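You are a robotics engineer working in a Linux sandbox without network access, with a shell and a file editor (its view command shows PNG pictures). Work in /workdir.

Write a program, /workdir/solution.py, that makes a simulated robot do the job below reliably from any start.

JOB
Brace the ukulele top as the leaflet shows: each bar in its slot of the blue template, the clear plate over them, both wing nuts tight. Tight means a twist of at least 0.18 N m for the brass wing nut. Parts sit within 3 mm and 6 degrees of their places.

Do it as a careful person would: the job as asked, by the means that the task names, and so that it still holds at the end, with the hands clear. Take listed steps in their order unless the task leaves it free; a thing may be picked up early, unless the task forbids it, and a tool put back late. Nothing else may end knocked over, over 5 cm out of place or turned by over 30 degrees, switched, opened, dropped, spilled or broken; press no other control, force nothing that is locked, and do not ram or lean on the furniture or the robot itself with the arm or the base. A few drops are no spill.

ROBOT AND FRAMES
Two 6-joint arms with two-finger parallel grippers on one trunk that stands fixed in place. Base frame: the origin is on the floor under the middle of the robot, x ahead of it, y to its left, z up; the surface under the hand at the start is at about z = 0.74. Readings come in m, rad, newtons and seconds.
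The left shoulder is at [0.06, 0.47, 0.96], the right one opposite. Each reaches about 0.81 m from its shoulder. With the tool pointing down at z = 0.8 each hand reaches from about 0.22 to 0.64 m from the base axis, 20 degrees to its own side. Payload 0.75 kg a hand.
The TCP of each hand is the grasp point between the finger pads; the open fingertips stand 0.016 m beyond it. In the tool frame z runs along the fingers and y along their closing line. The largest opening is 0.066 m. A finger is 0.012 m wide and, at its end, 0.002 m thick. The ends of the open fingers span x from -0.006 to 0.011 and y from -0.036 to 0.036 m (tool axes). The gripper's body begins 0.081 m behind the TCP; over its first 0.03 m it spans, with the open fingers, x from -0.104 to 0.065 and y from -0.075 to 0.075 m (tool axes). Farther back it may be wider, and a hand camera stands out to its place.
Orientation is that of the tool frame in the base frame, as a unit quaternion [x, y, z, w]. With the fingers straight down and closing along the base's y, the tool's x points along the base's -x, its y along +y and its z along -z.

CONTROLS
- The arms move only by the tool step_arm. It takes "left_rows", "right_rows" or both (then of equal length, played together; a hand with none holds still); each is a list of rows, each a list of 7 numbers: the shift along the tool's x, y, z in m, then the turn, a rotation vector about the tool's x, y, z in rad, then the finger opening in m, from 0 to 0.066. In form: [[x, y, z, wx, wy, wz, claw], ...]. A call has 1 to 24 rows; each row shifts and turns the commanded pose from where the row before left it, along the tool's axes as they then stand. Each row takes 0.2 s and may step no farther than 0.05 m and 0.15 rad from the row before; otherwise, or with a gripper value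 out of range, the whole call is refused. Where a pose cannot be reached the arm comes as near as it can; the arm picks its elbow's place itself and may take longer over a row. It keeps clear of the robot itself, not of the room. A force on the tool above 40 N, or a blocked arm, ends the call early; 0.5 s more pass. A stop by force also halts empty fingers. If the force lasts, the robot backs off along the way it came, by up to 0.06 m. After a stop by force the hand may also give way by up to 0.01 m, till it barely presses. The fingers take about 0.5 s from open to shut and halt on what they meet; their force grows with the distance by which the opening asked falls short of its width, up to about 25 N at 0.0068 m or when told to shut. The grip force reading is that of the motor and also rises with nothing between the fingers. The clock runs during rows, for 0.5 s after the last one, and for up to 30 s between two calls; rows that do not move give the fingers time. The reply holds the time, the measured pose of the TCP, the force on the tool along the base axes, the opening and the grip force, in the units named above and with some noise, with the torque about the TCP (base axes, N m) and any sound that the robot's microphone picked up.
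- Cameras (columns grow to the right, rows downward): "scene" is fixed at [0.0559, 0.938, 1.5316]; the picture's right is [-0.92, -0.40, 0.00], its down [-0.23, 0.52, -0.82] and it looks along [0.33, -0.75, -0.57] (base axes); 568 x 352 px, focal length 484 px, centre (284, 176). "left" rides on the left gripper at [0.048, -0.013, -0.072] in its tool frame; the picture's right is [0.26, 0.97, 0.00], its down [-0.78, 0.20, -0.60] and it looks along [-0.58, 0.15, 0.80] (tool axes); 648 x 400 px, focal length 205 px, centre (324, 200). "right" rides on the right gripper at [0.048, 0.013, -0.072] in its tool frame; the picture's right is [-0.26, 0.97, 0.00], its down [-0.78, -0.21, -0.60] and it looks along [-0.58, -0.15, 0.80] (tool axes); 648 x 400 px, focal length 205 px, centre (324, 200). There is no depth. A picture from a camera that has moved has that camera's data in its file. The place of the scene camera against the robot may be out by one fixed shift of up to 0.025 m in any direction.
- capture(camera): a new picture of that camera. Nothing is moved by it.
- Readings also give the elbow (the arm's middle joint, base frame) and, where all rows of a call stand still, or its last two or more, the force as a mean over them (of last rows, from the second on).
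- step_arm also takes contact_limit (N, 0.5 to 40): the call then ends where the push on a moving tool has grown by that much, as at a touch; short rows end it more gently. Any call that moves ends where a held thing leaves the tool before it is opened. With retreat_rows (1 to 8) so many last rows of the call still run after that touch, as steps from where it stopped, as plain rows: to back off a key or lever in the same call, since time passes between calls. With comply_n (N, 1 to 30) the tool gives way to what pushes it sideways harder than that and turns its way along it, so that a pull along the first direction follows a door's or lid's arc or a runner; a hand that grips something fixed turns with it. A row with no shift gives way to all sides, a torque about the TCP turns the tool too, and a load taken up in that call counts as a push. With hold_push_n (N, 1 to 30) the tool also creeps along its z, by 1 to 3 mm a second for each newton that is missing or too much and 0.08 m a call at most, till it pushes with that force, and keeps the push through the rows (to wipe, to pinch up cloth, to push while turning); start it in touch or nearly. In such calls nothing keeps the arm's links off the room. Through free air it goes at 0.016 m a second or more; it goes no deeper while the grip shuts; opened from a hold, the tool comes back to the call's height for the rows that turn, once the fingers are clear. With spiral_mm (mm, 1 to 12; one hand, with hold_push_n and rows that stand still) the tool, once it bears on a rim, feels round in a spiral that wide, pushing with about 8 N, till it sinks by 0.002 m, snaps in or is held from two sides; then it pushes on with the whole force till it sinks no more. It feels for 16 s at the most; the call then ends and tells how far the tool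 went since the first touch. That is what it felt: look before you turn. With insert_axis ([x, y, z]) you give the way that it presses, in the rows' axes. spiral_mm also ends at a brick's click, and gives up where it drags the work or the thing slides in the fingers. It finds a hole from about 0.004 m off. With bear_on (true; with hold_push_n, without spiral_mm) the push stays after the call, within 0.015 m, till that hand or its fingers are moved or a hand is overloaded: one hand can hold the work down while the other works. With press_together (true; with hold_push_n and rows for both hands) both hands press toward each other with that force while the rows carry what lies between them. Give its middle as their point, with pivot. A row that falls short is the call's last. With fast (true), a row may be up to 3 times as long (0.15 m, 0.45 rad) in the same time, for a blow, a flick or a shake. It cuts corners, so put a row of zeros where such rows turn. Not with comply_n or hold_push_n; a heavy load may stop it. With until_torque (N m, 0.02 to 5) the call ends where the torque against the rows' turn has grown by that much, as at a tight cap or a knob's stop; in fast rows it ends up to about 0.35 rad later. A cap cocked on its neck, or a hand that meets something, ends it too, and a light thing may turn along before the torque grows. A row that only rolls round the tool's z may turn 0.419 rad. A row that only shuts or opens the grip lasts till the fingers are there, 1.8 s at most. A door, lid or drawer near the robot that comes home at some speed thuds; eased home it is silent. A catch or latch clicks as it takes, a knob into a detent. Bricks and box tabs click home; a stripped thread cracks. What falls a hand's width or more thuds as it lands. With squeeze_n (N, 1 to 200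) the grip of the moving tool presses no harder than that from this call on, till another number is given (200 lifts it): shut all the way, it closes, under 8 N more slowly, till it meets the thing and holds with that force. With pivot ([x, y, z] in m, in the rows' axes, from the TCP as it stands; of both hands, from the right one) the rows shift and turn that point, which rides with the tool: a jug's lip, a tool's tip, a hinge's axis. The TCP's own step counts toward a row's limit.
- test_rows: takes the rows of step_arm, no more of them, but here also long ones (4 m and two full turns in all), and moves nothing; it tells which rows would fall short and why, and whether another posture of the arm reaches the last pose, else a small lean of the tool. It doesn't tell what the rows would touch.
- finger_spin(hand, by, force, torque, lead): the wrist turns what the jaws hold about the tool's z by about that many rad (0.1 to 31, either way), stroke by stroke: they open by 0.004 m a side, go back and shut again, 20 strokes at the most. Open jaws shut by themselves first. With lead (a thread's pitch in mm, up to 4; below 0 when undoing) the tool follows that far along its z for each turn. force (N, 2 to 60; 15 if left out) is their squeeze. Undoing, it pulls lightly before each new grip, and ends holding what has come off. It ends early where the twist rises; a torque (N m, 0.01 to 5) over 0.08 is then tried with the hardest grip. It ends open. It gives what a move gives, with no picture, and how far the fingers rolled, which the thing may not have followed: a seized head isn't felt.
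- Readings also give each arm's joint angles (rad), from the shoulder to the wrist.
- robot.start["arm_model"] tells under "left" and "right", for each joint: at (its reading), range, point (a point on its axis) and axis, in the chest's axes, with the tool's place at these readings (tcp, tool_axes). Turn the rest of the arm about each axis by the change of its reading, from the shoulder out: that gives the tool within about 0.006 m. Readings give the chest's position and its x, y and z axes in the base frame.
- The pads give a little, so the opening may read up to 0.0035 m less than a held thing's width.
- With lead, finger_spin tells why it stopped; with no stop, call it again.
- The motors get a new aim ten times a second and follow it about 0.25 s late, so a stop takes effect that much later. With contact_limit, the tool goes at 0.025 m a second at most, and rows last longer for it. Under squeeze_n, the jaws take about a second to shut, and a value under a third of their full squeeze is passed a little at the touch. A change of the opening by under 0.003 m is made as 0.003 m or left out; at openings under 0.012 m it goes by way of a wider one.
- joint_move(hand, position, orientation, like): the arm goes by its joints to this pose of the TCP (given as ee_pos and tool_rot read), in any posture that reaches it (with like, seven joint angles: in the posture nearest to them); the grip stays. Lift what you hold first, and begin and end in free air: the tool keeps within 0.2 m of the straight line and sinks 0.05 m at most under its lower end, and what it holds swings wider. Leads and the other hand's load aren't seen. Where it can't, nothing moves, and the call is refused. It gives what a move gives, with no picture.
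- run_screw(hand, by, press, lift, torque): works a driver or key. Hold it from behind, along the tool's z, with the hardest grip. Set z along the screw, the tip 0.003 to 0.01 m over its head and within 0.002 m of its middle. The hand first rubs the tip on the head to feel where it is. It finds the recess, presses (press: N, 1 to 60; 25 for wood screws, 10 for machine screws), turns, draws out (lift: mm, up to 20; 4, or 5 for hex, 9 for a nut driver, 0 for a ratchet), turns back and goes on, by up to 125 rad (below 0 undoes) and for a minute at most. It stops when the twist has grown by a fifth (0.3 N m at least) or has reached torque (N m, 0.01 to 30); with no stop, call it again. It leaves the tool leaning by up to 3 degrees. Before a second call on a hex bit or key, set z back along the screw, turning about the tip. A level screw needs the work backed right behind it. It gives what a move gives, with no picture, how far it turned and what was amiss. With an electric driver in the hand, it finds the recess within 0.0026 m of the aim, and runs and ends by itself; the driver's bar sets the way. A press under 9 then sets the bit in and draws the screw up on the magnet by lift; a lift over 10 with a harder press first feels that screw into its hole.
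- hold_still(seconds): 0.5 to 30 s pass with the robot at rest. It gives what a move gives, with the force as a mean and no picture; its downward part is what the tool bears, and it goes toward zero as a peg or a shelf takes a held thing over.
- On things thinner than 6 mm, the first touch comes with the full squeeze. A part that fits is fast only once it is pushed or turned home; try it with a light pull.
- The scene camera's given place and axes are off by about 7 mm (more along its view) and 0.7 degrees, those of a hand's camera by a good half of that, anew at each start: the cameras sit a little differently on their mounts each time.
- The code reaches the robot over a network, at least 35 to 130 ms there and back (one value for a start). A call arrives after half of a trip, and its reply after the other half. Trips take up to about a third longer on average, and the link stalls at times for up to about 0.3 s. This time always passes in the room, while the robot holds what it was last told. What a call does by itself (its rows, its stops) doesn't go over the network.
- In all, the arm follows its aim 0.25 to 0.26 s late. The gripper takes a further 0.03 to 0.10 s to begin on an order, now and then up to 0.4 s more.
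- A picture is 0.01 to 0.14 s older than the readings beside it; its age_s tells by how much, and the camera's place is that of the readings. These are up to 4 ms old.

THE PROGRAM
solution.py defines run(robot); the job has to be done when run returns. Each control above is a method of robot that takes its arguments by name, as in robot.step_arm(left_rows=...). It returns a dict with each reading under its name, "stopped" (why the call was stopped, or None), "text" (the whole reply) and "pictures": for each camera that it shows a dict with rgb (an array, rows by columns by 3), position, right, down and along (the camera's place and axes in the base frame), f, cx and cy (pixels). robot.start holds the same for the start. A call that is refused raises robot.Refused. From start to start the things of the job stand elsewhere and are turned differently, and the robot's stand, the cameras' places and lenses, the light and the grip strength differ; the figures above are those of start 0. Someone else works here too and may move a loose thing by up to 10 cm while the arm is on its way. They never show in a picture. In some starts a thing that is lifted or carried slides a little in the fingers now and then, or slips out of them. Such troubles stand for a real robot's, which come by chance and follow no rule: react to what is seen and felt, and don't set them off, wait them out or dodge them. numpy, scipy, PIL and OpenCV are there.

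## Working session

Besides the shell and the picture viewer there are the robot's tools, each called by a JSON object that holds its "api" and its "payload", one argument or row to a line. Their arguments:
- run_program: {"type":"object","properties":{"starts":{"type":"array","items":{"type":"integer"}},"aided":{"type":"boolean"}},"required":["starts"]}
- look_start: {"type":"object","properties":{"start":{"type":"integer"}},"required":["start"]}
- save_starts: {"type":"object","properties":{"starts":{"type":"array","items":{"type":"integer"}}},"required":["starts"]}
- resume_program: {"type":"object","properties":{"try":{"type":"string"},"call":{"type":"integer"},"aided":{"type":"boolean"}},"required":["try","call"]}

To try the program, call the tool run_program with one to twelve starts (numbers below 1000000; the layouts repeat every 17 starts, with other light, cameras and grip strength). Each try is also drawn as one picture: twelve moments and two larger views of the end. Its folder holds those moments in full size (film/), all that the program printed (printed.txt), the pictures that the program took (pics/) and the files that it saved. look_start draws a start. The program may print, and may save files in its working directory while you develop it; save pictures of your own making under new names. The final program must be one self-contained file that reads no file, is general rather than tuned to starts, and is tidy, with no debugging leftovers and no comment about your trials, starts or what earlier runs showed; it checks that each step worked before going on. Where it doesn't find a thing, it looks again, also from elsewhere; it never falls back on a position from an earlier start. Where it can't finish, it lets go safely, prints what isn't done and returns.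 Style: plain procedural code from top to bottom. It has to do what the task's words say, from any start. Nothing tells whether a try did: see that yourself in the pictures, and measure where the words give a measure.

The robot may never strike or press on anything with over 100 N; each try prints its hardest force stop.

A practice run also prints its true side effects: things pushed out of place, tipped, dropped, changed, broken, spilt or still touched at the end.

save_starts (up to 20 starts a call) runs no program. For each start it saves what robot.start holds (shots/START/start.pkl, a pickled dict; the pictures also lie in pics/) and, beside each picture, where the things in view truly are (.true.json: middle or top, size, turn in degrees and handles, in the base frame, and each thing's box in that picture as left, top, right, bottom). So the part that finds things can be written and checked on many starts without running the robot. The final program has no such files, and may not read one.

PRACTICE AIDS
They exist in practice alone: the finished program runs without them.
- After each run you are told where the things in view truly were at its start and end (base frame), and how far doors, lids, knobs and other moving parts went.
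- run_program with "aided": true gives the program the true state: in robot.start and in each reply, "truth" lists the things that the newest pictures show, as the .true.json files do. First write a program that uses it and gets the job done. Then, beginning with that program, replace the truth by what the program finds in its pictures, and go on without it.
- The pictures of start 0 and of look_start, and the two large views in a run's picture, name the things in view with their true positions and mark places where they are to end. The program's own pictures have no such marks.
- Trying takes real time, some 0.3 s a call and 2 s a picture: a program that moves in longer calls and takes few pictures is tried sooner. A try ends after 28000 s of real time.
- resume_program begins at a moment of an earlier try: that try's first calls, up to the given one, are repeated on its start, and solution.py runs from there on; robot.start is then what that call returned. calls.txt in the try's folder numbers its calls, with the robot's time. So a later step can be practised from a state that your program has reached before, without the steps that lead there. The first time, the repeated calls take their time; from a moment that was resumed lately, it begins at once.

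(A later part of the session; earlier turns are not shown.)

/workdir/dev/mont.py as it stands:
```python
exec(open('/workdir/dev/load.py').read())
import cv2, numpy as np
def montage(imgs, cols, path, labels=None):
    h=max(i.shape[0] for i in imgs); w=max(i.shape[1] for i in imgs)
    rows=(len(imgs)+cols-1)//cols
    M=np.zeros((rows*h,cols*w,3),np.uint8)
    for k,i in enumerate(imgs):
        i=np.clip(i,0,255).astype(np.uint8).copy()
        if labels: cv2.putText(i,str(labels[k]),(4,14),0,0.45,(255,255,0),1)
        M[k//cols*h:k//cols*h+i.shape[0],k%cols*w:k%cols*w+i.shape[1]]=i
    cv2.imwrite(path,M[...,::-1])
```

```bash
cd /workdir && cat src/28_survey.py src/30_grasp.py
```

```text
# ---------------------------------------------------------------- looking around

BAR_SIDE = [(-0.115, 0.25), (0.0, 0.26), (0.115, 0.26), (0.23, 0.29)]
NUT_SIDE = [(-0.05, -0.225), (0.15, -0.225)]
MIDDLE = [(-0.1, 0.07), (-0.1, -0.1), (0.03, 0.08), (0.03, -0.08), (0.17, 0.09), (0.17, -0.09)]


def gaze(hand, target, distance, heading, pitch=0.0, roll=0.0, ahead=0.3):
    """Tool pose from which the camera has the target in the free part of its picture."""
    axes = about_z(heading) @ about_y(pitch) @ about_x(roll) @ DOWN
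    sight = unit(np.array([-ahead, 0.1 * SIDE[hand], 1.0]))
    return target - axes @ (distance * sight + camera_mount(hand)[0]), axes


def from_shoulder(hand, point):
    return point - carry(invert(JOB["jig"]), shoulder(hand))


def bearing(hand, point):
    offset = from_shoulder(hand, point)
    return np.arctan2(offset[1], offset[0])


def nearer_hand(point):
    return min(HANDS, key=lambda hand: norm(from_shoulder(hand, point)))


def look_at(hand, target, distance, heading, sight=-UP):
    """Look at a target, as nearly as reach and room allow along this line of sight and with the
    hand turned to this heading. Returns a list of the one view, or an empty one."""
    park(OTHER[hand])
    options = []
    for swing in (0, -0.4, 0.4, -0.8, 0.8, -1.3, 1.3, -2, 2):
        for pitch in np.arange(-0.9, 0.76, 0.15):
            for roll in np.arange(-0.75, 0.76, 0.25):
                for farther in (0, 0.03, 0.07):
                    pose = gaze(hand, target, distance + farther, heading + swing, pitch, roll, 0.23)
                    seen = unit(target - carry(pose, ARM[hand]["mount"][0]))
                    options.append((norm(seen - sight) + 0.25 * abs(swing) + 5 * farther, pose))
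    cloud, solids = hand_points(WIDE), obstacles(hand)
    for _, pose in sorted(options, key=lambda option: option[0]):
        if reachable(hand, pose) and clearance(pose, cloud, solids) > 0.014:
            travel(hand, pose, WIDE)
            return [look(hand)]
    return []


def look_from_both_sides(hand, pose, distance=0.15, swing=0.0):
    """Two close views of a part, from either side of its length."""
    across = about_z(heading_of(pose) + swing)[:, 1]
    sights = [unit(0.65 * side * across - UP) for side in (1, -1)]
    return [view for sight in sights for view in look_at(hand, pose[0], distance, bearing(hand, pose[0]), sight)]


def scan(hand, spots, swing):
    """Look down twice at each of those spots of the bench that are on this hand's side."""
    spots = [np.array([x, y, 0.01]) for x, y in spots]
    spots = [spot for spot in spots if nearer_hand(spot) == hand]
    return ([view for spot in spots for view in look_at(hand, spot, 0.21, swing - SIDE[hand] * np.pi / 2)]
            + [view for spot in spots[::-1] for view in look_at(hand, spot, 0.19, swing)])


def forget(thing):
    """Strike a part from the known things; the search for it will start where it was."""
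    JOB["last"] = pose_of(thing)[0]
    JOB["things"] = [other for other in JOB["things"] if other is not thing]


def loose(kind):
    return [thing for thing in JOB["things"] if thing["kind"] == kind and not thing["done"]]


def next_part(kind):
    """The part of this kind to work on. If none is known, it is searched for, first where one
    was last, then over the whole bench, each time from other sides."""
    views, spots = [], BAR_SIDE + MIDDLE + NUT_SIDE
    for sweep, least in enumerate((0.6, 0.55, 0.42)):
        if loose(kind):
            break
        if sweep:
            JOB["things"] = [thing for thing in JOB["things"] if thing["done"] or thing["hand"] or thing["kind"] == "plate"]
        nearest = [JOB["last"][:2]] + sorted(spots, key=lambda spot: norm(spot - JOB["last"][:2]))[:3]
        views += [view for hand in HANDS for view in scan(hand, spots if sweep else nearest, 0.7 * (sweep % 2) - 0.35 * sweep)]
        search_bench(views, least)
    if not loose(kind):
        JOB["barren"] = []
        raise Setback(f"no {kind} is to be seen")
    return max(loose(kind), key=lambda thing: (bool(thing["hand"]), thing["tries"] > 0, thing["pose"][1][2, 2] > 0.9, thing["share"]))


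def study(hand, thing):
    """Make sure from close by that a part is there, and of how it lies."""
    kind, pose = thing["kind"], thing["pose"]
    views = look_from_both_sides(hand, pose, 0.2 if kind == "plate" else 0.15)
    for again in (False, True):
        if again:
            views += look_from_both_sides(hand, pose, 0.17, 0.9)
        near = [pose] + [guess for swing in (0, -0.25, 0.25)[:1 + 2 * again] for guess in guesses(kind, pose[0], heading_of(pose) + swing)]
        found, share = examine(views, kind, near, (16 if again else 8) * MM) if views else (pose, 0)
        log("study", kind, show(found), share, true_near(kind, found[0]))
        if share > (0.5 if again else 0.68):
            thing["pose"] = grounded(kind, found)
            return
    if not thing["tries"] and thing["share"] < 0.7:
        JOB["barren"].append(pose[0])
    forget(thing)
    raise Setback(f"the {kind} is not where it was seen")


# ---------------------------------------------------------------- getting ready

def begin(robot):
    JOB.clear()
    JOB.update(robot=robot, jig=(np.array([0.4, 0.0, 0.74]), np.eye(3)), place=HERE, filled=[], things=[], barren=[],
               last=np.zeros(3), chance=np.random.default_rng(0))
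    JOB["bottles"] = [(np.array([x, 0.34, 0]), s) for x, s in ((-0.03, [(23, 40), (15, 52)]), (0.045, [(14, 62), (7, 80)]), (0.115, [(11, 68), (6, 85)]), (0.19, [(19, 80), (10, 100)]))]
    for hand in HANDS:
        ARM[hand] = {"fit": np.zeros(len(PRIOR)), "sightings": [], "tips": [], "opening": WIDE, "trim": DROOP.copy()}
    note(robot.start)
    for hand in HANDS:
        take_over(hand)
        picture = robot.start["pictures"][hand]
        axes = Rotation.from_matrix(np.array([picture["right"], picture["down"], picture["along"]]).T).as_matrix()
        ARM[hand]["mount"] = compose(invert(ARM[hand]["command"]), (np.array(picture["position"]), axes))


def locate_jig():
    """Find the jig roughly, from where the hands are or else from above the bench's middle."""
    guess = JOB["jig"]
    for hand, y in [(None, 0), ("left", 0.12), ("right", -0.12), ("left", -0.03), ("right", 0.03)]:
        if hand:
            park(OTHER[hand])
            travel(hand, gaze(hand, np.array([0, y, 0.03]), 0.33, 0.0, ahead=0.4))
        found = []
        for view in map(look, [hand] if hand else HANDS):
            read = compose(guess, view["camera"])
            found.append((search_jig(view, 0.25)[0], compose(read, invert(view["camera"]))))
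        agree, pose = max(found, key=lambda sighting: sighting[0])
        log("jig", agree, show(pose))
        if agree >= 80:
            JOB["jig"] = np.r_[pose[0][:2], guess[0][2]], about_z(heading_of(pose))
            return
    raise Setback("the jig is not to be seen")


def square_up(hand):
    """Park a hand by a move that also tells exactly what pose the robot now commands."""
    park(hand)
    pose = rest_pose(hand)
    note(JOB["robot"].joint_move(hand=hand, position=pose[0].tolist(), orientation=[0.0, 1.0, 0.0, 0.0]))
    ARM[hand].update(command=pose, goal=inverse(hand, pose), way=np.zeros(6))


def learn_arm(hand):
    """Look at the jig from postures far apart, and fit the arm's errors to what is seen."""
    park(OTHER[hand])
    arm, cloud, solids = ARM[hand], hand_points(WIDE), obstacles(hand)
    poses = [gaze(hand, 0.03 * UP, distance, bearing(hand, np.zeros(3)) + heading, pitch, roll)
             for distance in (0.19, 0.26) for heading in (-1.8, -0.9, 0, 0.9, 1.8)
             for pitch in (-0.4, 0, 0.35) for roll in (-0.45, 0, 0.45)]
    poses = [pose for pose in poses if reachable(hand, pose) and clearance(pose, cloud, solids) > 0.04]
    spread = np.array([joints_for(hand, pose) for pose in poses]) * [4, 3, 2, 1.5, 1.5, 0.6]
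    order = [int(np.argmin(norm(spread - spread.mean(0))))]
    while len(order) < 14:
        order.append(int(np.argmax(np.min([norm(spread - spread[i]) for i in order], 0))))
    views = []
    for i in sorted(order[:8], key=lambda i: spread[i, 5]) + order[8:]:
        travel(hand, poses[i])
        views.append(look(hand))
        find_fingertips(hand, views)
        calibrate(hand)
        views[-1].update(camera=camera_at(hand, arm["q"]), clear=clear_of_fingers(views[-1]))
        trial = dict(views[-1])
        agree, share, information = search_jig(trial, 0.06) if len(arm["sightings"]) < 5 else track_jig(trial, (8, 6, 4, 3, 2, 2), (0.01, 0.03))
        log("calib", hand, agree, round(share, 2), difference(trial["camera"], views[-1]["camera"]) * 1000, len(arm["tips"]))
        if agree >= 100 and share > 0.35:
            doubt = 6 * np.linalg.inv(information) + np.diag(np.repeat([0.35 * MM, 0.06 * DEG], 3) ** 2)
            arm["sightings"].append((arm["q"], trial["camera"], np.linalg.cholesky(np.linalg.inv(doubt)).T))
            calibrate(hand)
        if len(arm["sightings"]) >= 8 and arm["tips"]:
            break
    if len(arm["sightings"]) < 5 or not arm["tips"]:
        raise Setback(f"the {hand} camera shows too little of the jig or of the fingers")
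    for view in views:
        view["camera"] = camera_at(hand, view["q"])
    return views


def get_ready():
    """Find the jig, calibrate both arms on it, and find the parts."""
    if not any(ARM[hand]["sightings"] for hand in HANDS):
        locate_jig()
    for hand in HANDS:
        square_up(hand)
    views = []
    for hand in ("right", "left"):
        views += learn_arm(hand) + scan(hand, BAR_SIDE + NUT_SIDE, 0.0)
    search_bench(views, 0.55)


# ---------------------------------------------------------------- taking hold

PAD_GIVE = 1.1 * MM                         # the opening reads this much under a held part's width
LEANS = np.arange(-49, 50, 7) * DEG
SKEWS = np.arange(-35, 36, 7) * DEG


def grip_at(point, up, across, lean):
    """Tool pose in a part's frame: fingertips at the point, closing along across, coming from up
    and leaning about the closing line."""
    along = -turn(lean * across) @ up
    axes = np.c_[np.cross(across, along), across, along]
    return point - axes @ TIP, axes


def nut_grips(up):
    found = []
    for flip in (1, -1):
        for lean in LEANS:
            wings = grip_at(2.5 * MM * UP, unit(up * [0, 1, 1]), np.array([flip, 0.0, 0]), lean)
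            found.append((1 + lean ** 2, shifted(wings, 5 * MM * wings[1][:, 2]), 34 * MM, 7 * MM))
            if up[2] > 0.9:
                hub = grip_at((3 * abs(np.sin(lean)) - 5.5) * MM * UP, UP, np.array([0.0, flip, 0]), lean)
                found.append((lean ** 2, hub if abs(lean) > DEG else (hub[0] * UP, hub[1]), 15 * MM, 6 * MM))
    return found


def grips(kind, up, skews=SKEWS, places=9):
    """Ways to hold a part from the side that faces along up (in its own frame), cheapest first.
    Each is its price, the grip, the width between the fingers, and how deep they go."""
    if kind == "wing nut":
        return sorted(nut_grips(up), key=lambda option: option[0])
    half, found = HALF[kind], []
    face = 1 + int(abs(up[2]) > abs(up[1]))
    normal = np.eye(3)[face] * np.sign(up[face])
    depth = 15 * MM if kind == "plate" else min(8.5 * MM, 2 * half[face] - 1.5 * MM)
    for offset in np.linspace(-1, 1, places) * (half[0] - 10 * MM) * (places > 1):
        for skew in skews:
            top = about_x(skew) @ normal
            width = 2 * (half[3 - face] * np.cos(skew) + half[face] * abs(np.sin(skew)))
            for lean in LEANS:
                point = np.array([offset, 0, 0]) + top * (half[face] - depth + 5 * MM * abs(np.sin(lean)))
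                price = lean ** 2 + (skew / 0.25) ** 2 + 2 * (1 - top @ up) + ((abs(offset) - 11 * MM * (normal[2] < 1)) / 0.06) ** 2
                found += [(price, grip_at(point, top, flip * np.cross(top, [1, 0, 0]), lean), width, depth) for flip in (1, -1)]
    return sorted(found, key=lambda option: option[0])


def strain(hand, pose):
    """How awkward a pose is for an arm; infinite where it is out of reach."""
    q = joints_for(hand, pose)
    spare = np.minimum(q - JOINT_LOW, JOINT_HIGH - q)
    return np.inf if spare.min() < 0 else float(np.exp(-spare / 0.12).sum() + 0.1 * q[3] ** 2)


def squared(kind, grip, gap=None):
    """The grip once the jaws are shut: they centre the part and turn two of its sides to the pads,
    or jam on two edges. The gap between them tells which."""
    position, axes = invert(grip)
    half = HALF[kind]
    spans = list(np.diag(half))
    if gap is not None and kind not in ("plate", "wing nut"):
        spans += [half * [0, 1, 1], half * [0, 1, -1]]
    span = min(spans, key=lambda span: np.arccos(min(abs(axes[1] @ unit(span)), 1))
               + (0 if gap is None else min(abs(2 * norm(span) - PAD_GIVE - gap) / (3 * MM), 1.0)))
    axis = axes @ unit(span) * np.sign(axes[1] @ span)
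    swing = turn(np.cross(axis, [0, 1, 0]) / np.sinc(np.arccos(min(axis[1], 1)) / np.pi))
    return invert((TIP + (swing @ (position - TIP)) * [1, 0, 1], swing @ axes))


def fit_fingers(pose, width, depth, floors, others):
    """The widest opening and the deepest reach for which there is room at a grasp:
    their price, the opening, and how far short of the full depth the fingers stay."""
    options = [(extra + 8 * MM / (depth - short), width + spare * MM, short)
               for spare, extra in ((16, 0), (10, 0.3), (6, 1), (3.5, 2)) for short in np.arange(0, depth - 0.9 * MM, 1.4 * MM)]
    best = (np.inf, None, None)
    for price, opening, short in options[-1:] + sorted(options[:-1]):
        if price < best[0]:
            at, cloud = shifted(pose, short * UP), hand_points(opening)
            room = clearance(at, cloud, others)
            if room > -1.5 * MM and clearance(at, cloud, floors) > -0.7 * MM:
                best = min(best, (price + 0.5 * max(0.0, 3 * MM - room) / MM, opening, short), key=lambda option: option[0])
            elif best[1] is None:
                break
    return best


def choose_grip(thing, sequel):
    """The cheapest way to pick a part up; sequel(hand, grip) prices what is then to be done with it.
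    Returns the price, hand, grip, opening, and the depth of the hold."""
    kind, up = thing["kind"], thing["pose"][1][2]
    floors, others, best = supports(), clutter(thing), (np.inf,)
    for price, grip, width, depth in grips(kind, up):
        if price + 0.5 > best[0]:
            break
        pose = compose(thing["pose"], grip)
        for hand in HANDS:
            total = price + strain(hand, pose) + 0.3 * thing["tries"] * JOB["chance"].random()
            if total + 0.5 < best[0] and total + 0.5 + sequel(hand, squared(kind, grip)) < best[0]:
                extra, opening, short = fit_fingers(pose, width, depth, floors, others)
                if total + extra < best[0] and reachable(hand, shifted(pose, 0.04 * UP)):
                    final = shifted(grip, short * up)
                    total += extra + sequel(hand, squared(kind, final))
                    best = min(best, (total, hand, final, opening, depth - short), key=lambda option: option[0])
    if best[0] == np.inf:
        forget(thing)
        raise Setback(f"neither hand can get at the {kind}")
    log("plan", kind, best[0], best[1], show(best[2]), best[3] * 1000, best[4] * 1000)
    return best


def refine(kind, pose, view, height=1 * MM):
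    """The pose of a part that should be just ahead of the fingers, and the share that agrees."""
    swing = 3 * MM / HALF[kind][0]
    turned = [nudged(pose, np.r_[0, 0, 0, 0, 0, angle]) for angle in np.linspace(-swing, swing, 5)]
    tint = tint_of(kind, pose[0])
    _, start = search_body([view], SHAPES[kind], turned, tint, level_shifts(7 * MM, 0.75 * MM))[0]
    spread = np.array([5 * MM, 5 * MM, height, 0.7 * DEG, 0.7 * DEG, swing])
    found, share, _ = fit_body([view], SHAPES[kind], start, tint, (4, 3, 2, 2), spread, slack=0.1 * MM)
    log("refine", kind, show(found), share, difference(found, pose)[:3] * 1000, true_near(kind, found[0]))
    return found, share


def shut_on(hand, kind, pose):
    """Shut the jaws on a part at this pose. Returns the grip, or None if they hold nothing."""
    set_fingers(hand, 0)
    log("gap", kind, ARM[hand]["gap"] * 1000, difference(aim_of(hand), tool(hand))[:3] * 1000, ARM[hand]["force"])
    return squared(kind, compose(invert(pose), tool(hand)), ARM[hand]["gap"]) if ARM[hand]["gap"] > 3 * MM else None


def withdraw(hand, opening, way=UP):
    """Open the fingers and draw them away."""
    set_fingers(hand, opening)
    path = line(hand, tool(hand), shifted(tool(hand), 0.04 * way), 8 * MM)
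    follow(hand, [np.clip(q, JOINT_LOW, JOINT_HIGH) for q in path])


def grasp(thing, hand, grip, opening, depth):
    """Take hold of a part where it lies."""
    kind = thing["kind"]
    thing["tries"] += 1
    park(OTHER[hand])
    travel(hand, shifted(compose(thing["pose"], grip), 0.035 * UP), opening)
    found, share = refine(kind, thing["pose"], look(hand))
    if share < 0.4:
        raise Setback(f"the {kind} does not show between the fingers")
    thing["pose"] = found
    pose = compose(found, grip)
    settle(hand, shifted(pose, 0.016 * UP), tolerance=min(1.5 * MM, (opening - 4 * MM) / 14))
    close_in(hand, shifted(pose, -0.5 * max(0.0, 5 * MM - depth) * UP))
    grip = shut_on(hand, kind, found)
    if grip is None:
        withdraw(hand, opening)
        raise Setback(f"the fingers missed the {kind}")
    thing.update(hand=hand, grip=grip, opening=opening)


def inspect_grip(thing, view):
    """Make sure that a part is still held, and fit its outline in the hand's own picture."""
    kind, pose = thing["kind"], invert(thing["grip"])
    if view["gap"] < 3 * MM:
        raise Setback(f"the {kind} has slipped out")
    own, parts, tint = [{**view, "camera": camera_mount(view["hand"])}], SHAPES[kind], tint_of(kind)
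    along = unit(np.array([pose[1][0, 0], 0, pose[1][2, 0]]) if kind != "wing nut" else np.array([1.0, 0, 0]))
    frame = None, np.c_[along, [0, 1, 0], np.cross(along, [0, 1, 0])]
    found, share, _ = fit_body(own, parts, pose, tint, (8, 6, 4, 3, 2, 2), spread_of(frame, (4, 0.4, 0.8), (1.5, 0.8, 0.7)), slack=0.05 * MM)
    if share < 0.7:
        tipped = [compose((TIP, about_y(angle * DEG)), shifted(pose, -TIP)) for angle in range(-30, 31, 3)]
        shifts = level_grid(np.arange(-14, 15) * MM, np.arange(-4, 7, 2) * MM, 0.0).reshape(-1, 3) @ frame[1][:, [0, 2, 1]].T
        _, start = search_body(own, parts, tipped, tint, shifts)[0]
        slid, better, _ = fit_body(own, parts, start, tint, (4, 3, 2, 2), spread_of(frame, (3, 0.4, 1.5), (1.5, 2, 0.7)), slack=0.05 * MM)
        log("  slid?", better, difference(slid, pose) * 1000)
        if better > share + 0.15:
            found, share = slid, better
    log("grip", kind, share, difference(found, pose) * 1000, show(compose(tool(view["hand"]), found)), true_near(kind, pose_of(thing)[0]))
    if share > 0.4:
        thing["grip"] = invert(found)


def lift(thing):
    hand = thing["hand"]
    close_in(hand, shifted(aim_of(hand), 0.04 * UP), (4 if thing["kind"] == "plate" else 8) * MM)
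    inspect_grip(thing, look(hand))
```

```bash
cd /workdir && cat src/40_move.py src/50_job.py
```

```text
# ---------------------------------------------------------------- moving parts about

DETOUR = 4.5                                # the price of putting a part down to take it anew


def placing(hand, kind, grip, targets):
    """The price of setting a part that is held so at the best of these poses on the jig, and that pose."""
    tip, upright, best = carry(grip, TIP), -grip[1][2, 2], (np.inf, None)
    if abs(grip[1][1, 1]) < 0.95 or upright < (0.97 if kind == "wing nut" else 0.62):
        return best
    price = (tip[0] / (0.03 if kind == "plate" else 0.02)) ** 2 + 3 * (1 - upright) + max(0.0, tip[2] - 2 * MM) / (1.5 * MM)
    for target in targets:
        pose = compose(compose(JOB["place"], target), grip)
        total = price + strain(hand, pose)
        if total < best[0] and reachable(hand, shifted(pose, 0.025 * UP)):
            if "brace" not in kind or clearance(pose, hand_points(15 * MM), clutter()[:2]) > 0:
                best = total, target
    return best


def free_spots(kind):
    """Poses in which a part would stand upright and alone on the board or on the jig's base."""
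    size = HALF[kind] / MM + [4, 6, 0]
    footprint, solids = fill(block((-size[0], size[0]), (-size[1], size[1]), (0, 0)), 8 * MM), clutter()
    for x in np.arange(-0.083, 0.13, 0.04):
        for y in np.arange(-0.22, 0.27, 0.02):
            for heading in np.arange(0, 360, 45) * DEG:
                pose = compose(JOB["place"], (np.array([x, y, 0]), about_z(heading)))
                floor = ground(carry(pose, footprint))
                if np.ptp(floor) < MM and min(abs(floor[0] - BOARD_TOP), abs(floor[0] - BASE_TOP)) < MM:
                    pose = shifted(pose, (floor[0] + HALF[kind][2]) * UP)
                    if distances(carry(pose, footprint), solids).min() > 12 * MM:
                        yield pose


def choose_spot(thing, targets):
    """Where to stand a held part so that it can be taken anew and set at a target; None if the grip
    does not allow that."""
    kind, hand, grip = thing["kind"], thing["hand"], thing["grip"]
    if -grip[1][2, 2] < 0.5:
        return None
    sequels = [(price + placing(taker, kind, other, targets)[0], taker, other)
               for price, other, _, _ in grips(kind, UP, [0], 1) for taker in HANDS]
    sequels = sorted([sequel for sequel in sequels if sequel[0] < np.inf], key=lambda sequel: sequel[0])
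    cloud, solids, best = hand_points(ARM[hand]["gap"] + 10 * MM), obstacles(), (np.inf, None)
    for spot in free_spots(kind):
        pose = compose(spot, grip)
        total = strain(hand, pose) + ("brace" in kind and spot[0][2] > BASE_TOP)
        if total < best[0]:
            total += min([price + strain(taker, compose(spot, other)) for price, taker, other in sequels] + [20])
            if total < best[0] and reachable(hand, shifted(pose, 0.03 * UP)) and clearance(pose, cloud, solids) > -1.5 * MM:
                best = total, spot
    log("spot", kind, best[0], best[1] and show(best[1]))
    return best[1]


def put_down(thing, spot):
    hand = thing["hand"]
    park(OTHER[hand])
    travel(hand, shifted(compose(spot, thing["grip"]), 0.025 * UP))
    inspect_grip(thing, look(hand))
    pose = compose(spot, thing["grip"])
    settle(hand, shifted(pose, 7 * MM * UP), 0.01 * UP, 1.5 * MM, 3)
    close_in(hand, pose, 2 * MM)
    thing.update(hand=None, pose=spot, regrip=False)
    withdraw(hand, ARM[hand]["gap"] + 10 * MM)


def choose_meeting(thing):
    """Where the hands can meet so that the empty one takes a part from its upper side.
    Returns the part's pose, the taker's grip and its opening."""
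    kind, giver = thing["kind"], thing["hand"]
    holder = hand_solids(thing["grip"], ARM[giver]["gap"]) + hand_solids(thing["grip"], ARM[giver]["gap"] + 10 * MM)
    offers = []
    for price, grip, width, _ in grips(kind, UP, [0]):
        room = clearance(grip, hand_points(width + 18 * MM), holder)
        if abs(grip[1][1, 1]) > 0.95 and room > 0:
            offers.append((price + 0.4 * max(0.0, 7 * MM - room) / MM, grip, width + 18 * MM))
    offers = sorted(offers, key=lambda offer: offer[0])[:40]
    solids, best = obstacles(), (np.inf,)
    middle = carry(invert(JOB["jig"]), np.array([0.3, 0, 0.74]))
    for position in [np.array([x, middle[1], z]) for x in (-0.06, 0.02) for z in (0.15, 0.22)]:
        for swing in np.arange(-90, 91, 30) * DEG:
            for tilt in np.arange(0, 91, 18) * DEG:
                for roll in np.arange(0, 360, 30) * DEG:
                    pose = position, about_z(bearing(giver, position) + swing) @ about_y(-tilt) @ DOWN @ about_z(roll)
                    own = strain(giver, pose) + 5 * position[2]
                    part = compose(pose, invert(thing["grip"]))
                    for price, grip, opening in offers:
                        if own + price > best[0]:
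                            break
                        other = compose(part, grip)
                        total = own + price + strain(OTHER[giver], other)
                        if (total < best[0] and all(reachable(hand, shifted(at, -0.045 * at[1][:, 2])) and clearance(at, hand_points(WIDE), solids) > 0.02
                                                    for hand, at in ((giver, pose), (OTHER[giver], other)))):
                            best = total, part, grip, opening
    if best[0] == np.inf:
        raise Setback(f"the hands cannot meet to turn the {kind} upright")
    log("meeting", best[0], show(best[1]), show(best[2]), show(thing["grip"]))
    return best[1:]


def hand_over(thing):
    """Pass a part that lay on its side or back to the other hand, which takes it from its top."""
    kind, giver = thing["kind"], thing["hand"]
    taker = OTHER[giver]
    pose, grip, opening = choose_meeting(thing)
    travel(giver, compose(pose, thing["grip"]))
    inspect_grip(thing, look(giver))
    back = -compose(pose, grip)[1][:, 2]
    travel(taker, shifted(compose(pose_of(thing), grip), 0.04 * back), opening)
    view, pose = look(taker), pose_of(thing)
    across = level_shifts(6 * MM, 0.75 * MM) @ tool(taker)[1].T
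    _, start = search_body([view], SHAPES[kind], [pose], tint_of(kind), across)[0]
    found, share, _ = fit_body([view], SHAPES[kind], start, tint_of(kind), (4, 3, 2, 2), spread_of(tool(taker), (4, 4, 1.5), (3, 3, 3)), slack=0.1 * MM)
    log("offered", share, show(pose), show(found), true_near(kind, pose[0]))
    mark("offered")
    pose = found if share > 0.45 else pose
    settle(taker, shifted(compose(pose, grip), 0.018 * back), 0.015 * back, 1.5 * MM)
    close_in(taker, compose(pose, grip))
    grip = shut_on(taker, kind, pose)
    if grip is None:
        withdraw(taker, opening, back)
        park(taker)
        raise Setback(f"the other hand missed the {kind}")
    thing.update(hand=taker, grip=grip, regrip=True)
    withdraw(giver, ARM[giver]["gap"] + 12 * MM, -tool(giver)[1][:, 2])
    park(giver)
    inspect_grip(thing, look(taker))


def draw_nearer(plate):
    """Slide the plate by an end of its handle to where a hand can take it by the middle."""
    def shift(hand):
        return np.array([-0.022, 0.065 * SIDE[hand], 0.001])

    def sequel(hand, grip):
        return strain(hand, shifted(compose(plate["pose"], grip), shift(hand))) + 8 * abs(plate["pose"][0][1] + shift(hand)[1])

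    _, hand, *hold = choose_grip(plate, sequel)
    grasp(plate, hand, *hold)
    glide(hand, shifted(aim_of(hand), shift(hand)), 5 * MM)
    plate.update(hand=None, pose=shifted(plate["pose"], shift(hand) * [1, 1, 0]))
    withdraw(hand, plate["opening"])


def bring(kind, targets):
    """Get a part of this kind into a hand, so held that it can be set at one of these poses on the
    jig. Returns the part and that pose."""
    thing = next_part(kind)
    for detours in range(4):
        limit = DETOUR * (1 + detours + 2 * (kind == "plate"))

        def sequel(hand, grip):
            return min(placing(hand, kind, grip, targets)[0], np.inf if kind == "plate" else limit)

        if not thing["hand"]:
            study(choose_grip(thing, sequel)[1], thing)
            price, hand, *hold = choose_grip(thing, sequel)
            if kind == "plate" and price > 5.5 and not detours and thing["pose"][0][2] < BASE_TOP:
                draw_nearer(thing)
                continue
            grasp(thing, hand, *hold)
            lift(thing)
        price, target = placing(thing["hand"], kind, thing["grip"], targets)
        log("held", kind, price)
        if price < limit + 1 and not thing.get("regrip"):
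            return thing, target
        spot = choose_spot(thing, targets)
        if spot is None and kind != "plate":
            mark("before hand-over")
            hand_over(thing)
            spot = choose_spot(thing, targets)
        if spot is None:
            raise Setback(f"there is no place to stand the {kind}")
        put_down(thing, spot)
    raise Setback(f"no good hold on the {kind} was found")


# ---------------------------------------------------------------- the bars

SEATED = 36.4 * MM                          # height of a bar's middle in its slot


def slot_poses(number):
    _, x, y, heading, _, _ = SLOTS[number]
    return [(np.array([x * MM, y * MM, SEATED]), about_z((heading + end) * DEG)) for end in (0, 180)]


def take_aim(thing, target, offset):
    """Hold a part near its target and see how it and the jig truly stand. Returns the target in the world."""
    hand = thing["hand"]
    travel(hand, shifted(compose(compose(JOB["place"], target), thing["grip"]), offset))
    view = look(hand)
    inspect_grip(thing, view)
    jig = sight_jig(view)
    log("aim", jig and show(jig), true_near("bracing jig", np.zeros(3)))
    return compose(jig or JOB["place"], target)


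def drop_into_slot(bar, target):
    """Hold a bar just over its slot, loosen the fingers, and shuffle it between them till it drops in."""
    hand, width = bar["hand"], 2 * HALF[bar["kind"]][1]
    slot = take_aim(bar, target, 0.016 * target[1][:, 1] + 0.022 * UP)
    grip, forward_ = bar["grip"], np.sign(bar["grip"][1][0, 0])

    def at(along, across, height):
        return compose(compose(slot, (np.array([forward_ * along, across, height]) * MM, np.eye(3))), grip)

    settle(hand, at(-1.5, 0, 9), 0.008 * UP)
    follow(hand, [joints_for(hand, at(-1.5, 0, height)) for height in (7.5, 6)])
    log("  above", difference(tool(hand), at(0, 0, 0))[:3] @ slot[1] * [forward_, 1, 1] * 1000, show(grip))
    bar.update(hand=None, pose=compose(JOB["place"], target))
    set_fingers(hand, width + 0.7 * MM)
    zigzag = zip(np.linspace(-1.5, 3, 20), 3 * np.sin(np.arange(1, 21) * np.pi / 5))
    follow(hand, [joints_for(hand, at(*step)) for step in [(-1.5, 0, 4), (-1.5, 0, 3)] + [(x, y, 2.5) for x, y in zigzag]])
    withdraw(hand, width + 8 * MM)


def is_seated(views, number):
    """True if the views show a bar's upper half where it stands when the bar is in this slot."""
    kind = SLOTS[number][0]
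    slot, crest = compose(JOB["place"], slot_poses(number)[0]), [np.maximum(SHAPES[kind][0], [-1, -1, TEMPLATE_TOP - SEATED])]
    views = best_views(views, spine(kind, slot), 4)
    if len(views) < 2:
        return False
    shifts = (level_shifts(6 * MM, 1 * MM)[:, None] + np.outer([0, 2 * MM, 4 * MM], UP)).reshape(-1, 3)
    _, start = search_body(views, crest, [slot], tint_of(kind), shifts)[0]
    fits = [fit_body(views, crest, pose, tint_of(kind), (4, 3, 2, 2), spread_of(slot, (3, 3, 3), (3, 4, 3)), slack=0.3 * MM) for pose in (slot, start)]
    pose, share, _ = max(fits, key=lambda fit: fit[1])
    off = abs(spine(kind, compose(invert(slot), pose)) - spine(kind, HERE)).max(0)
    warmth = tone_at(views, spine(kind, shifted(slot, 5 * MM * UP))[3:8]) @ [1, 0, -1, 0]
    log("seated?", number, share, off * 1000, warmth, true_near(kind, slot[0]), show(slot))
    return share > 0.5 and np.all(off < np.array([2.5, 1.8, 2.3]) * MM) and np.nanmin(np.r_[warmth, 1]) > 0.2


def jig_views(hand, pose, distance=0.14, swing=0.0):
    """Views of a spot on the jig from two sides, tied to the jig's own edges."""
    views = look_from_both_sides(hand, compose(JOB["place"], pose), distance, swing)
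    for view in views:
        sight_jig(view)
    return views


def seat_bar(number):
    kind, slot = SLOTS[number][0], slot_poses(number)[0]
    bar, target = bring(kind, slot_poses(number))
    hand = bar["hand"]
    drop_into_slot(bar, target)
    JOB["filled"].append(number)
    try:
        views = jig_views(hand, slot)
        seated = is_seated(views, number) or is_seated(views + jig_views(hand, slot, 0.13, 0.8), number)
    finally:
        JOB["filled"].remove(number)
    if not seated:
        raise Setback(f"the {kind} did not drop into its slot")
    bar.update(done=True, pose=compose(JOB["place"], target), slot=number)
    JOB["filled"].append(number)
    mark("bar seated")


def check_bars():
    """Look at all the bars once more before they are covered, and put right any that has been shifted."""
    views = []
    for y in (0.08, -0.05):
        spot = np.array([0, y, SEATED]), about_z(np.pi / 2 * (y > 0))
        views += jig_views(nearer_hand(spot[0]), spot, 0.17)
    for number in range(len(SLOTS)):
        slot = slot_poses(number)[0]
        if number in JOB["filled"] and not is_seated(views, number) and not is_seated(jig_views(nearer_hand(slot[0]), slot), number):
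            next(bar for bar in JOB["things"] if bar["done"] and bar["slot"] == number).update(done=False)
            JOB["filled"].remove(number)
        if number not in JOB["filled"]:
            seat_bar(number)
    mark("bars checked")


# ---------------------------------------------------------------- the plate and the nuts

PLATE_ON_BARS, NUT_LANDED, NUT_HOME = 59.9 * MM, 65 * MM, 59.5 * MM


def lower_onto_studs(thing, pose, depth):
    """Lower the hand to depth under a pose at which the part is level with the studs' tops.
    False if it comes to bear on them."""
    hand = thing["hand"]
    arm = ARM[hand]
    settle(hand, shifted(pose, 5 * MM * UP), 0.008 * UP, 0.8 * MM)
    free = []
    for height in np.r_[np.arange(3.5, -5, -1.2) * MM, np.arange(-7 * MM, -depth - MM, -2 * MM)]:
        glide(hand, shifted(pose, height * UP), 0.7 * MM)
        miss = tool(hand)[0] - pose[0] - height * UP
        bearing_ = arm["force"][2] / 4 + miss[2] / (3 * MM)
        log("  down", height * 1000, miss * 1000, arm["force"], bearing_)
        if len(free) < 2:
            free.append(bearing_)
        elif bearing_ - np.mean(free) > 1.7:
            return False
    return True


def tips_in_jaws(plate):
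    """True if the plate has turned in the jaws, as it does when one end is held up by a stud."""
    view = look(plate["hand"])
    own, pose = [{**view, "camera": camera_mount(view["hand"])}], invert(plate["grip"])
    pivot = TIP - 7 * MM * UP
    tipped = [compose((pivot, about_y(angle * DEG)), shifted(pose, -pivot)) for angle in np.arange(-7, 7.1, 0.5)]
    _, best = search_body(own, SHAPES["plate"], tipped, tint_of("plate"), np.zeros((1, 3)))[0]
    log("  tipped", difference(best, pose)[4] / DEG, true_near("plate", pose_of(plate)[0]))
    plate["grip"] = invert(best)
    return abs(difference(best, pose)[4]) > 1.4 * DEG


def thread_on(thing, target, depth):
    """Put the plate or a nut over its studs, aiming a little differently after each miss."""
    hand, plate = thing["hand"], thing["kind"] == "plate"
    for miss in range(8 if plate else 4):
        aim = take_aim(thing, target, 0.016 * UP)
        reach = min(miss, 1) * (0.6 + 0.15 * miss) * MM
        angle = 2.4 * (miss + 4 * thing["tries"])
        aim = nudged(aim, np.array([reach * np.cos(angle), reach * np.sin(angle), 0, 0, 0, plate * 2 * reach * np.sin(1.7 * angle)]))
        pose = compose(aim, thing["grip"])
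        mark("aimed")
        if lower_onto_studs(thing, pose, depth) and not (plate and tips_in_jaws(thing)):
            return aim
        glide(hand, shifted(pose, 0.012 * UP), 3 * MM)
    thing["regrip"] = not plate
    raise Setback(f"the {thing['kind']} does not go over the stud")


def lay_plate():
    targets = [((STUD_TOP + 17 * MM) * UP, about_z(angle * DEG)) for angle in (90, -90)]
    plate, target = bring("plate", targets)
    hand, seat = plate["hand"], (PLATE_ON_BARS * UP, target[1])
    aim = thread_on(plate, target, 9 * MM)
    glide(hand, shifted(compose(aim, plate["grip"]), seat[0] - target[0]), 3 * MM)
    plate.update(hand=None, pose=compose(JOB["place"], seat))
    withdraw(hand, 32 * MM)
    views = jig_views(hand, seat, 0.2)
    seat = compose(JOB["place"], seat)
    tilted = [nudged(seat, np.r_[0, 0, abs(angle) * 0.146, angle, 0, 0]) for angle in np.arange(-5, 5.1, 2.5) * DEG]
    pose, share = examine(views, "plate", tilted + [shifted(seat, 0.024 * UP)])
    off = abs(spine("plate", pose) - spine("plate", seat)).max(0)
    log("plate laid", share, off * 1000, show(pose), true_near("plate", pose[0]))
    if share < 0.5 or off.max() > 3.5 * MM:
        plate["pose"] = pose
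        raise Setback("the plate does not lie flat on the bars")
    plate.update(done=True, pose=seat)
    mark("plate laid")


def start_nut(y):
    """Put a wing nut on the stud at this y."""
    targets = [(np.array([0, y, STUD_TOP + HALF["wing nut"][2]]), about_z(angle * DEG)) for angle in range(0, 360, 45)]
    nut, target = bring("wing nut", targets)
    hand = nut["hand"]
    thread_on(nut, target, 9 * MM)
    nut.update(pose=compose(JOB["place"], (np.array([0, y, NUT_LANDED]), target[1])), hand=None, done=True, stud=y)
    withdraw(hand, 27 * MM)
    return nut


def see_nut(hand, nut):
    """Look at a nut on its stud, and note its height and heading."""
    stud = np.array([0, nut["stud"], nut["pose"][0][2]]), np.eye(3)
    views = jig_views(hand, stud, 0.13, np.pi / 4)
    stud = compose(JOB["place"], stud)
    poses = [(np.r_[stud[0][:2], z * MM], about_z(angle * DEG)) for angle in range(0, 180, 12) for z in (61, 67, 73)]
    pose, share = examine(views, "wing nut", poses, 1.5 * MM)
    log("nut seen", share, show(pose), true_near("wing nut", pose[0]))
    if share < 0.4 or norm(pose[0][:2] - stud[0][:2]) > 3 * MM:
        forget(nut)
        raise Setback("the wing nut is not on its stud")
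    nut["pose"] = np.r_[stud[0][:2], pose[0][2]], about_z(heading_of(pose))


def roll(hand, angle, pace, **options):
    """Turn the wrist alone, clockwise for a positive angle."""
    count = int(abs(angle) / pace) + 1
    return follow(hand, [ARM[hand]["goal"] + np.eye(6)[5] * angle * (i + 1) / count for i in range(count)], **options)


def screw_down(hand, nut):
    """Turn a nut by half turns till it bears on the plate, and then on till it is tight."""
    arm, pose = ARM[hand], nut["pose"]
    holds = [compose(pose, grip) for price, grip, _, _ in grips("wing nut", UP) if price < 1e-6]
    hold = min(holds, key=lambda hold: abs(joints_for(hand, hold)[5] + 0.6))
    travel(hand, shifted(hold, 0.035 * UP), 27 * MM)
    found, share = refine("wing nut", pose, look(hand), 0.5 * MM)
    if share > 0.45:
        hold = shifted(hold, (found[0] - pose[0]) * [1, 1, 0])
    settle(hand, shifted(hold, 0.018 * UP))
    close_in(hand, hold)
    for stroke in range(30):
        set_fingers(hand, 0, rest=0)
        if not 11 * MM < arm["gap"] < 17 * MM:
            withdraw(hand, 44 * MM)
            raise Setback("the fingers missed the wing nut's hub")
        sweep = 1.3 - arm["goal"][5]
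        free = roll(hand, sweep, 0.2, until_torque=0.15)
        log("  stroke", stroke, free, arm["gap"] * 1000, (tool(hand)[0] - hold[0]) * 1000, arm["torque"])
        if not free:
            break
        set_fingers(hand, 44 * MM, rest=0)
        roll(hand, -np.pi, 0.4)
        lowest = hold[0][2] - pose[0][2] + NUT_HOME
        hold = np.r_[hold[0][:2], max(hold[0][2] - MM * sweep / (2 * np.pi), lowest)], about_z(np.pi - sweep) @ hold[1]
        pose = shifted(pose, -MM * sweep / (2 * np.pi) * UP)
        if norm(hold[0] - tool(hand)[0]) > 1.5 * MM:
            settle(hand, hold, 0.008 * UP, tries=2)
    mark("nut bears")
    twist = 0.0
    while not free and twist < 0.45 and arm["goal"][5] < JOINT_HIGH[5] - 0.1:
        roll(hand, 0.08 if twist < 0.25 else 0.02, 0.021)
        twist = arm["torque"][2]
        log("  twist", twist, arm["q"][5], arm["gap"] * 1000)
    withdraw(hand, 44 * MM)
    if twist < 0.45:
        raise Setback("the wing nut is not tight yet")


def fasten_nut(y):
    hand = "left" if y > 0 else "right"
    nut = next((thing for thing in JOB["things"] if thing.get("stud") == y), None) or start_nut(y)
    see_nut(hand, nut)
    mark("nut started")
    screw_down(hand, nut)
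    see_nut(hand, nut)
    if nut["pose"][0][2] > NUT_HOME + 3 * MM:
        raise Setback("the wing nut has not come down on the plate")
    mark("nut tight")


# ---------------------------------------------------------------- the job

def recover():
    """After a setback: note what has slipped from the fingers, and get the hands clear of the work."""
    for hand in HANDS:
        load = load_of(hand)
        if load:
            set_fingers(hand, 0)
        if load and ARM[hand]["gap"] < 3 * MM:
            forget(load)
            load = None
        if tool(hand)[0][2] < 0.1:
            withdraw(hand, 0 if load else ARM[hand]["gap"] + 8 * MM * (ARM[hand]["opening"] < ARM[hand]["gap"]))


def let_go():
    """Put down whatever is held, and take both hands away."""
    for hand in HANDS:
        load = load_of(hand)
        if load:
            put_down(load, choose_spot(load, []) or load["pose"])
    for hand in HANDS:
        park(hand)


def persist(name, step, *arguments, tries=10):
    """Try a step till it works. False if it never does."""
    for attempt in range(tries):
        try:
            if attempt:
                recover()
            step(*arguments)
            return True
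        except (Setback, JOB["robot"].Refused) as trouble:
            print(f"{name}: {trouble}")
            log("SETBACK", name, trouble)
    return False


def run(robot):
    begin(robot)
    steps = [("finding the jig and the parts", get_ready)]
    steps += [(f"{slot[0]} in slot {number + 1}", seat_bar, number) for number, slot in enumerate(SLOTS)]
    steps += [("check of the bars", check_bars), ("clear plate", lay_plate)]
    steps += [("right wing nut", fasten_nut, -STUD_Y), ("left wing nut", fasten_nut, STUD_Y)]
    while steps and persist(*steps[0]):
        steps.pop(0)
    clear = persist("taking the hands away", let_go, tries=3)
    undone = [step[0] for step in steps] + ["taking the hands away"] * (not clear)
    print("Not done: " + "; ".join(undone) if undone else "Done: the top is braced and both wing nuts are tight.")
```

```bash
cd /workdir && cat dev/hook.py dev/all.py dev/sub.py dev/t13.py
```

```text
# ---- dev hooks
import pickle, time, traceback, base64, zlib
DEV = {"views": [], "calls": [], "log": open("log.txt", "w"), "truth": None, "clock": 0, "seen": {}, "marks": {}, "base": 0}
np.set_printoptions(linewidth=200, suppress=True, precision=2)
def log(*a):
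    print(f"[{DEV['base'] + len(DEV['calls'])} {DEV['clock']:.0f}s]", *[round(float(x), 3) if isinstance(x, float) else x for x in a], file=DEV["log"], flush=True)
def mark(name=""):
    n = DEV["base"] + len(DEV["calls"])
    DEV["marks"][n] = pickle.dumps((n, ARM, {k: v for k, v in JOB.items() if k != "robot"}, DEV.get("origin"), DEV["seen"]))
    log("MARK", name)
def resumed(robot):
    if not STATE: return False
    n, a, j, DEV["origin"], DEV["seen"] = pickle.loads(zlib.decompress(base64.b64decode(STATE)))
    ARM.update(a); JOB.update(j); JOB["robot"] = robot; DEV["base"] = n
    return True
def truths(t):
    for x in t or []:
        if "size" in x and x["name"] == "bracing jig" and DEV.get("origin") is None: DEV["origin"] = np.array([*x["centre"][:2], 0.74])
    return [x for x in t or [] if "size" in x]
def true_near(kind, p):
    name = {"wing nut": "brass wing nut", "plate": "clear clamping plate"}.get(kind, kind)
    c = [(np.array(x["centre"]) - DEV["origin"], x["yaw"], x["tilt"]) for x in DEV["truth"] or [] if x["name"] == name]
    if not c: return None
    c = min(c, key=lambda x: norm(x[0] - p))
    return f"({c[0][0]*1000:.0f},{c[0][1]*1000:.0f},{c[0][2]*1000:.0f} y{c[1]:.0f} T{c[2]})"
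def show(pose):
    a = pose[1]
    return f"({pose[0][0]*1000:.1f},{pose[0][1]*1000:.1f},{pose[0][2]*1000:.1f} y{np.degrees(np.arctan2(a[1,0],a[0,0])):.1f} p{np.degrees(np.arcsin(a[2,0])):.1f} r{np.degrees(np.arctan2(a[2,1],a[2,2])):.1f})"
class Rec:
    def __init__(s, r): s.r = r; s.start = r.start; s.Refused = r.Refused; DEV["truth"] = truths(r.start.get("truth"))
    def __getattr__(s, n):
        def f(**k):
            try: o = getattr(s.r, n)(**k)
            except s.Refused as e:
                log("REFUSED", n, e); raise
            if o.get("truth") is not None: DEV["truth"] = truths(o["truth"])
            DEV["clock"] = o.get("clock", DEV["clock"])
            d = dict(o)
            if d.get("pictures"): d["pictures"] = {c: {**p, "rgb": cv2.imencode(".png", p["rgb"])[1]} for c, p in d["pictures"].items()}
            DEV["calls"].append((n, k, d))
            if o.get("stopped"): log("STOPPED", n, o["stopped"])
            extra = [l for l in o.get("text", "").split("\n") if not l.startswith(("clock", "left_", "right_", "chest", "left joints", "right joints"))]
            if extra and n != "capture": log("TEXT", n, " | ".join(extra)[:500])
            return o
        return f
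_look = look
def look(hand):
    v = _look(hand)
    DEV["views"].append({**{a: b for a, b in v.items() if a in ("hand", "f", "q", "centre", "gap", "camera")}, "call": len(DEV["calls"]) - 1, "n": DEV["base"] + len(DEV["calls"]), "tag": DEV.get("tag"),
                         "tools": {h: tool(h) for h in HANDS}, "gaps": {h: ARM[h]["gap"] for h in HANDS}, "mount": camera_mount(hand), "truth": DEV["truth"],
                         "things": [dict(t) for t in JOB["things"]], "place": JOB["place"], "filled": list(JOB["filled"])})
    return v
_run = run
def run(robot):
    t = time.time()
    try: _run(Rec(robot))
    except Exception:
        log(traceback.format_exc()); print(traceback.format_exc()[-400:])
    mark("end")
    log("real time", time.time() - t, "cpu", time.process_time())
    pickle.dump({"start": robot.start, "calls": DEV["calls"], "views": DEV["views"], "arm": ARM, "job": {k: v for k, v in JOB.items() if k != "robot"}, "marks": DEV["marks"], "origin": DEV.get("origin")}, open("rec.pkl", "wb"))
import os
os.environ['OMP_NUM_THREADS']='1'; os.environ['OPENBLAS_NUM_THREADS']='1'
exec(open('/workdir/dev/mont.py').read())
src(*sorted(glob.glob('/workdir/src/[0-8]*.py')))
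def log(*a): print(*a)
def use(run):
    R=load(run+'/' if False else run); ARM.clear(); ARM.update(R['arm']); JOB.clear(); JOB.update(R['job']); return R
def surv(s):
    V,a,j,T=pickle.load(open(f'/workdir/dev/s{s}.pkl','rb')); ARM.clear(); ARM.update(a); JOB.clear(); JOB.update(j)
    for v in V: v['rgb']=v['rgb'].astype(np.float32); v['clear']=clear_of_fingers(v)
    return V,T
def draw(v,parts,pose,k=4,r=None,pts=None,col=(0,255,0)):
    P,px,n=outline(v,parts,pose,2); c=px.mean(0); r=r or int(np.abs(px-c).max()+12)
    M=np.array([[k,0,k*(r-c[0])],[0,k,k*(r-c[1])]]); im=cv2.warpAffine(v['rgb'],M,(2*r*k,2*r*k),flags=cv2.INTER_CUBIC)
    for p in px: cv2.circle(im,tuple(np.round(M@[*p,1]).astype(int)),1,col,-1)
    for p in (pts if pts is not None else []): cv2.circle(im,tuple(np.round(M@[*p,1]).astype(int)),1,(255,0,255),-1)
    return im
def sub(p,*pairs):
    s=open(p).read()
    for a,b in pairs:
        assert a in s,(p,a)
        s=s.replace(a,b)
    open(p,'w').write(s)
exec(open('/workdir/dev/all.py').read())
NAME={'brass wing nut':'wing nut','clear clamping plate':'plate'}
def tilt(p): return np.degrees(np.arccos(np.clip(p[1][2,2],-1,1)))
def show(p): return p
C=[]
def log(*a): C.append(a)
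for s in map(int,sys.argv[1:]):
    V,T=surv(s); JOB['things']=[]; JOB['place']=HERE; JOB['barren']=[]; C.clear(); t=time.time()
    search_bench(V,0.45); out=[]
    for th in JOB['things']:
        c=[x for x in T if NAME.get(x['name'],x['name'])==th['kind']]
        x=min(c,key=lambda x:norm(x['p']-th['pose'][0])); d=norm(x['p']+(th['kind']=='plate')*0.004*UP-th['pose'][0])*1000
        bad=d>5 or abs(tilt(th['pose'])-x['tilt'])>15
        out.append(f"{th['share']:.2f}"+(f"[{th['kind']} d{d:.0f} T{tilt(th['pose']):.0f}/{x['tilt']} at {np.round(th['pose'][0]*1000)}]" if bad else ''))
    fp={}
    for _,k,p,sh in C:
        d=min(norm(x['p']-p[0]) for x in T if NAME.get(x['name'],x['name'])==k)
        if d>0.03 and sh>fp.get(k,(0,))[0]: fp[k]=(round(float(sh),2),np.round(p[0][:2]*1000).astype(int).tolist())
    print(s,f"{time.time()-t:.0f}s",len(C),*out,missing(),'FP',{k:v for k,v in fp.items() if v[0]>0.45},flush=True)
```

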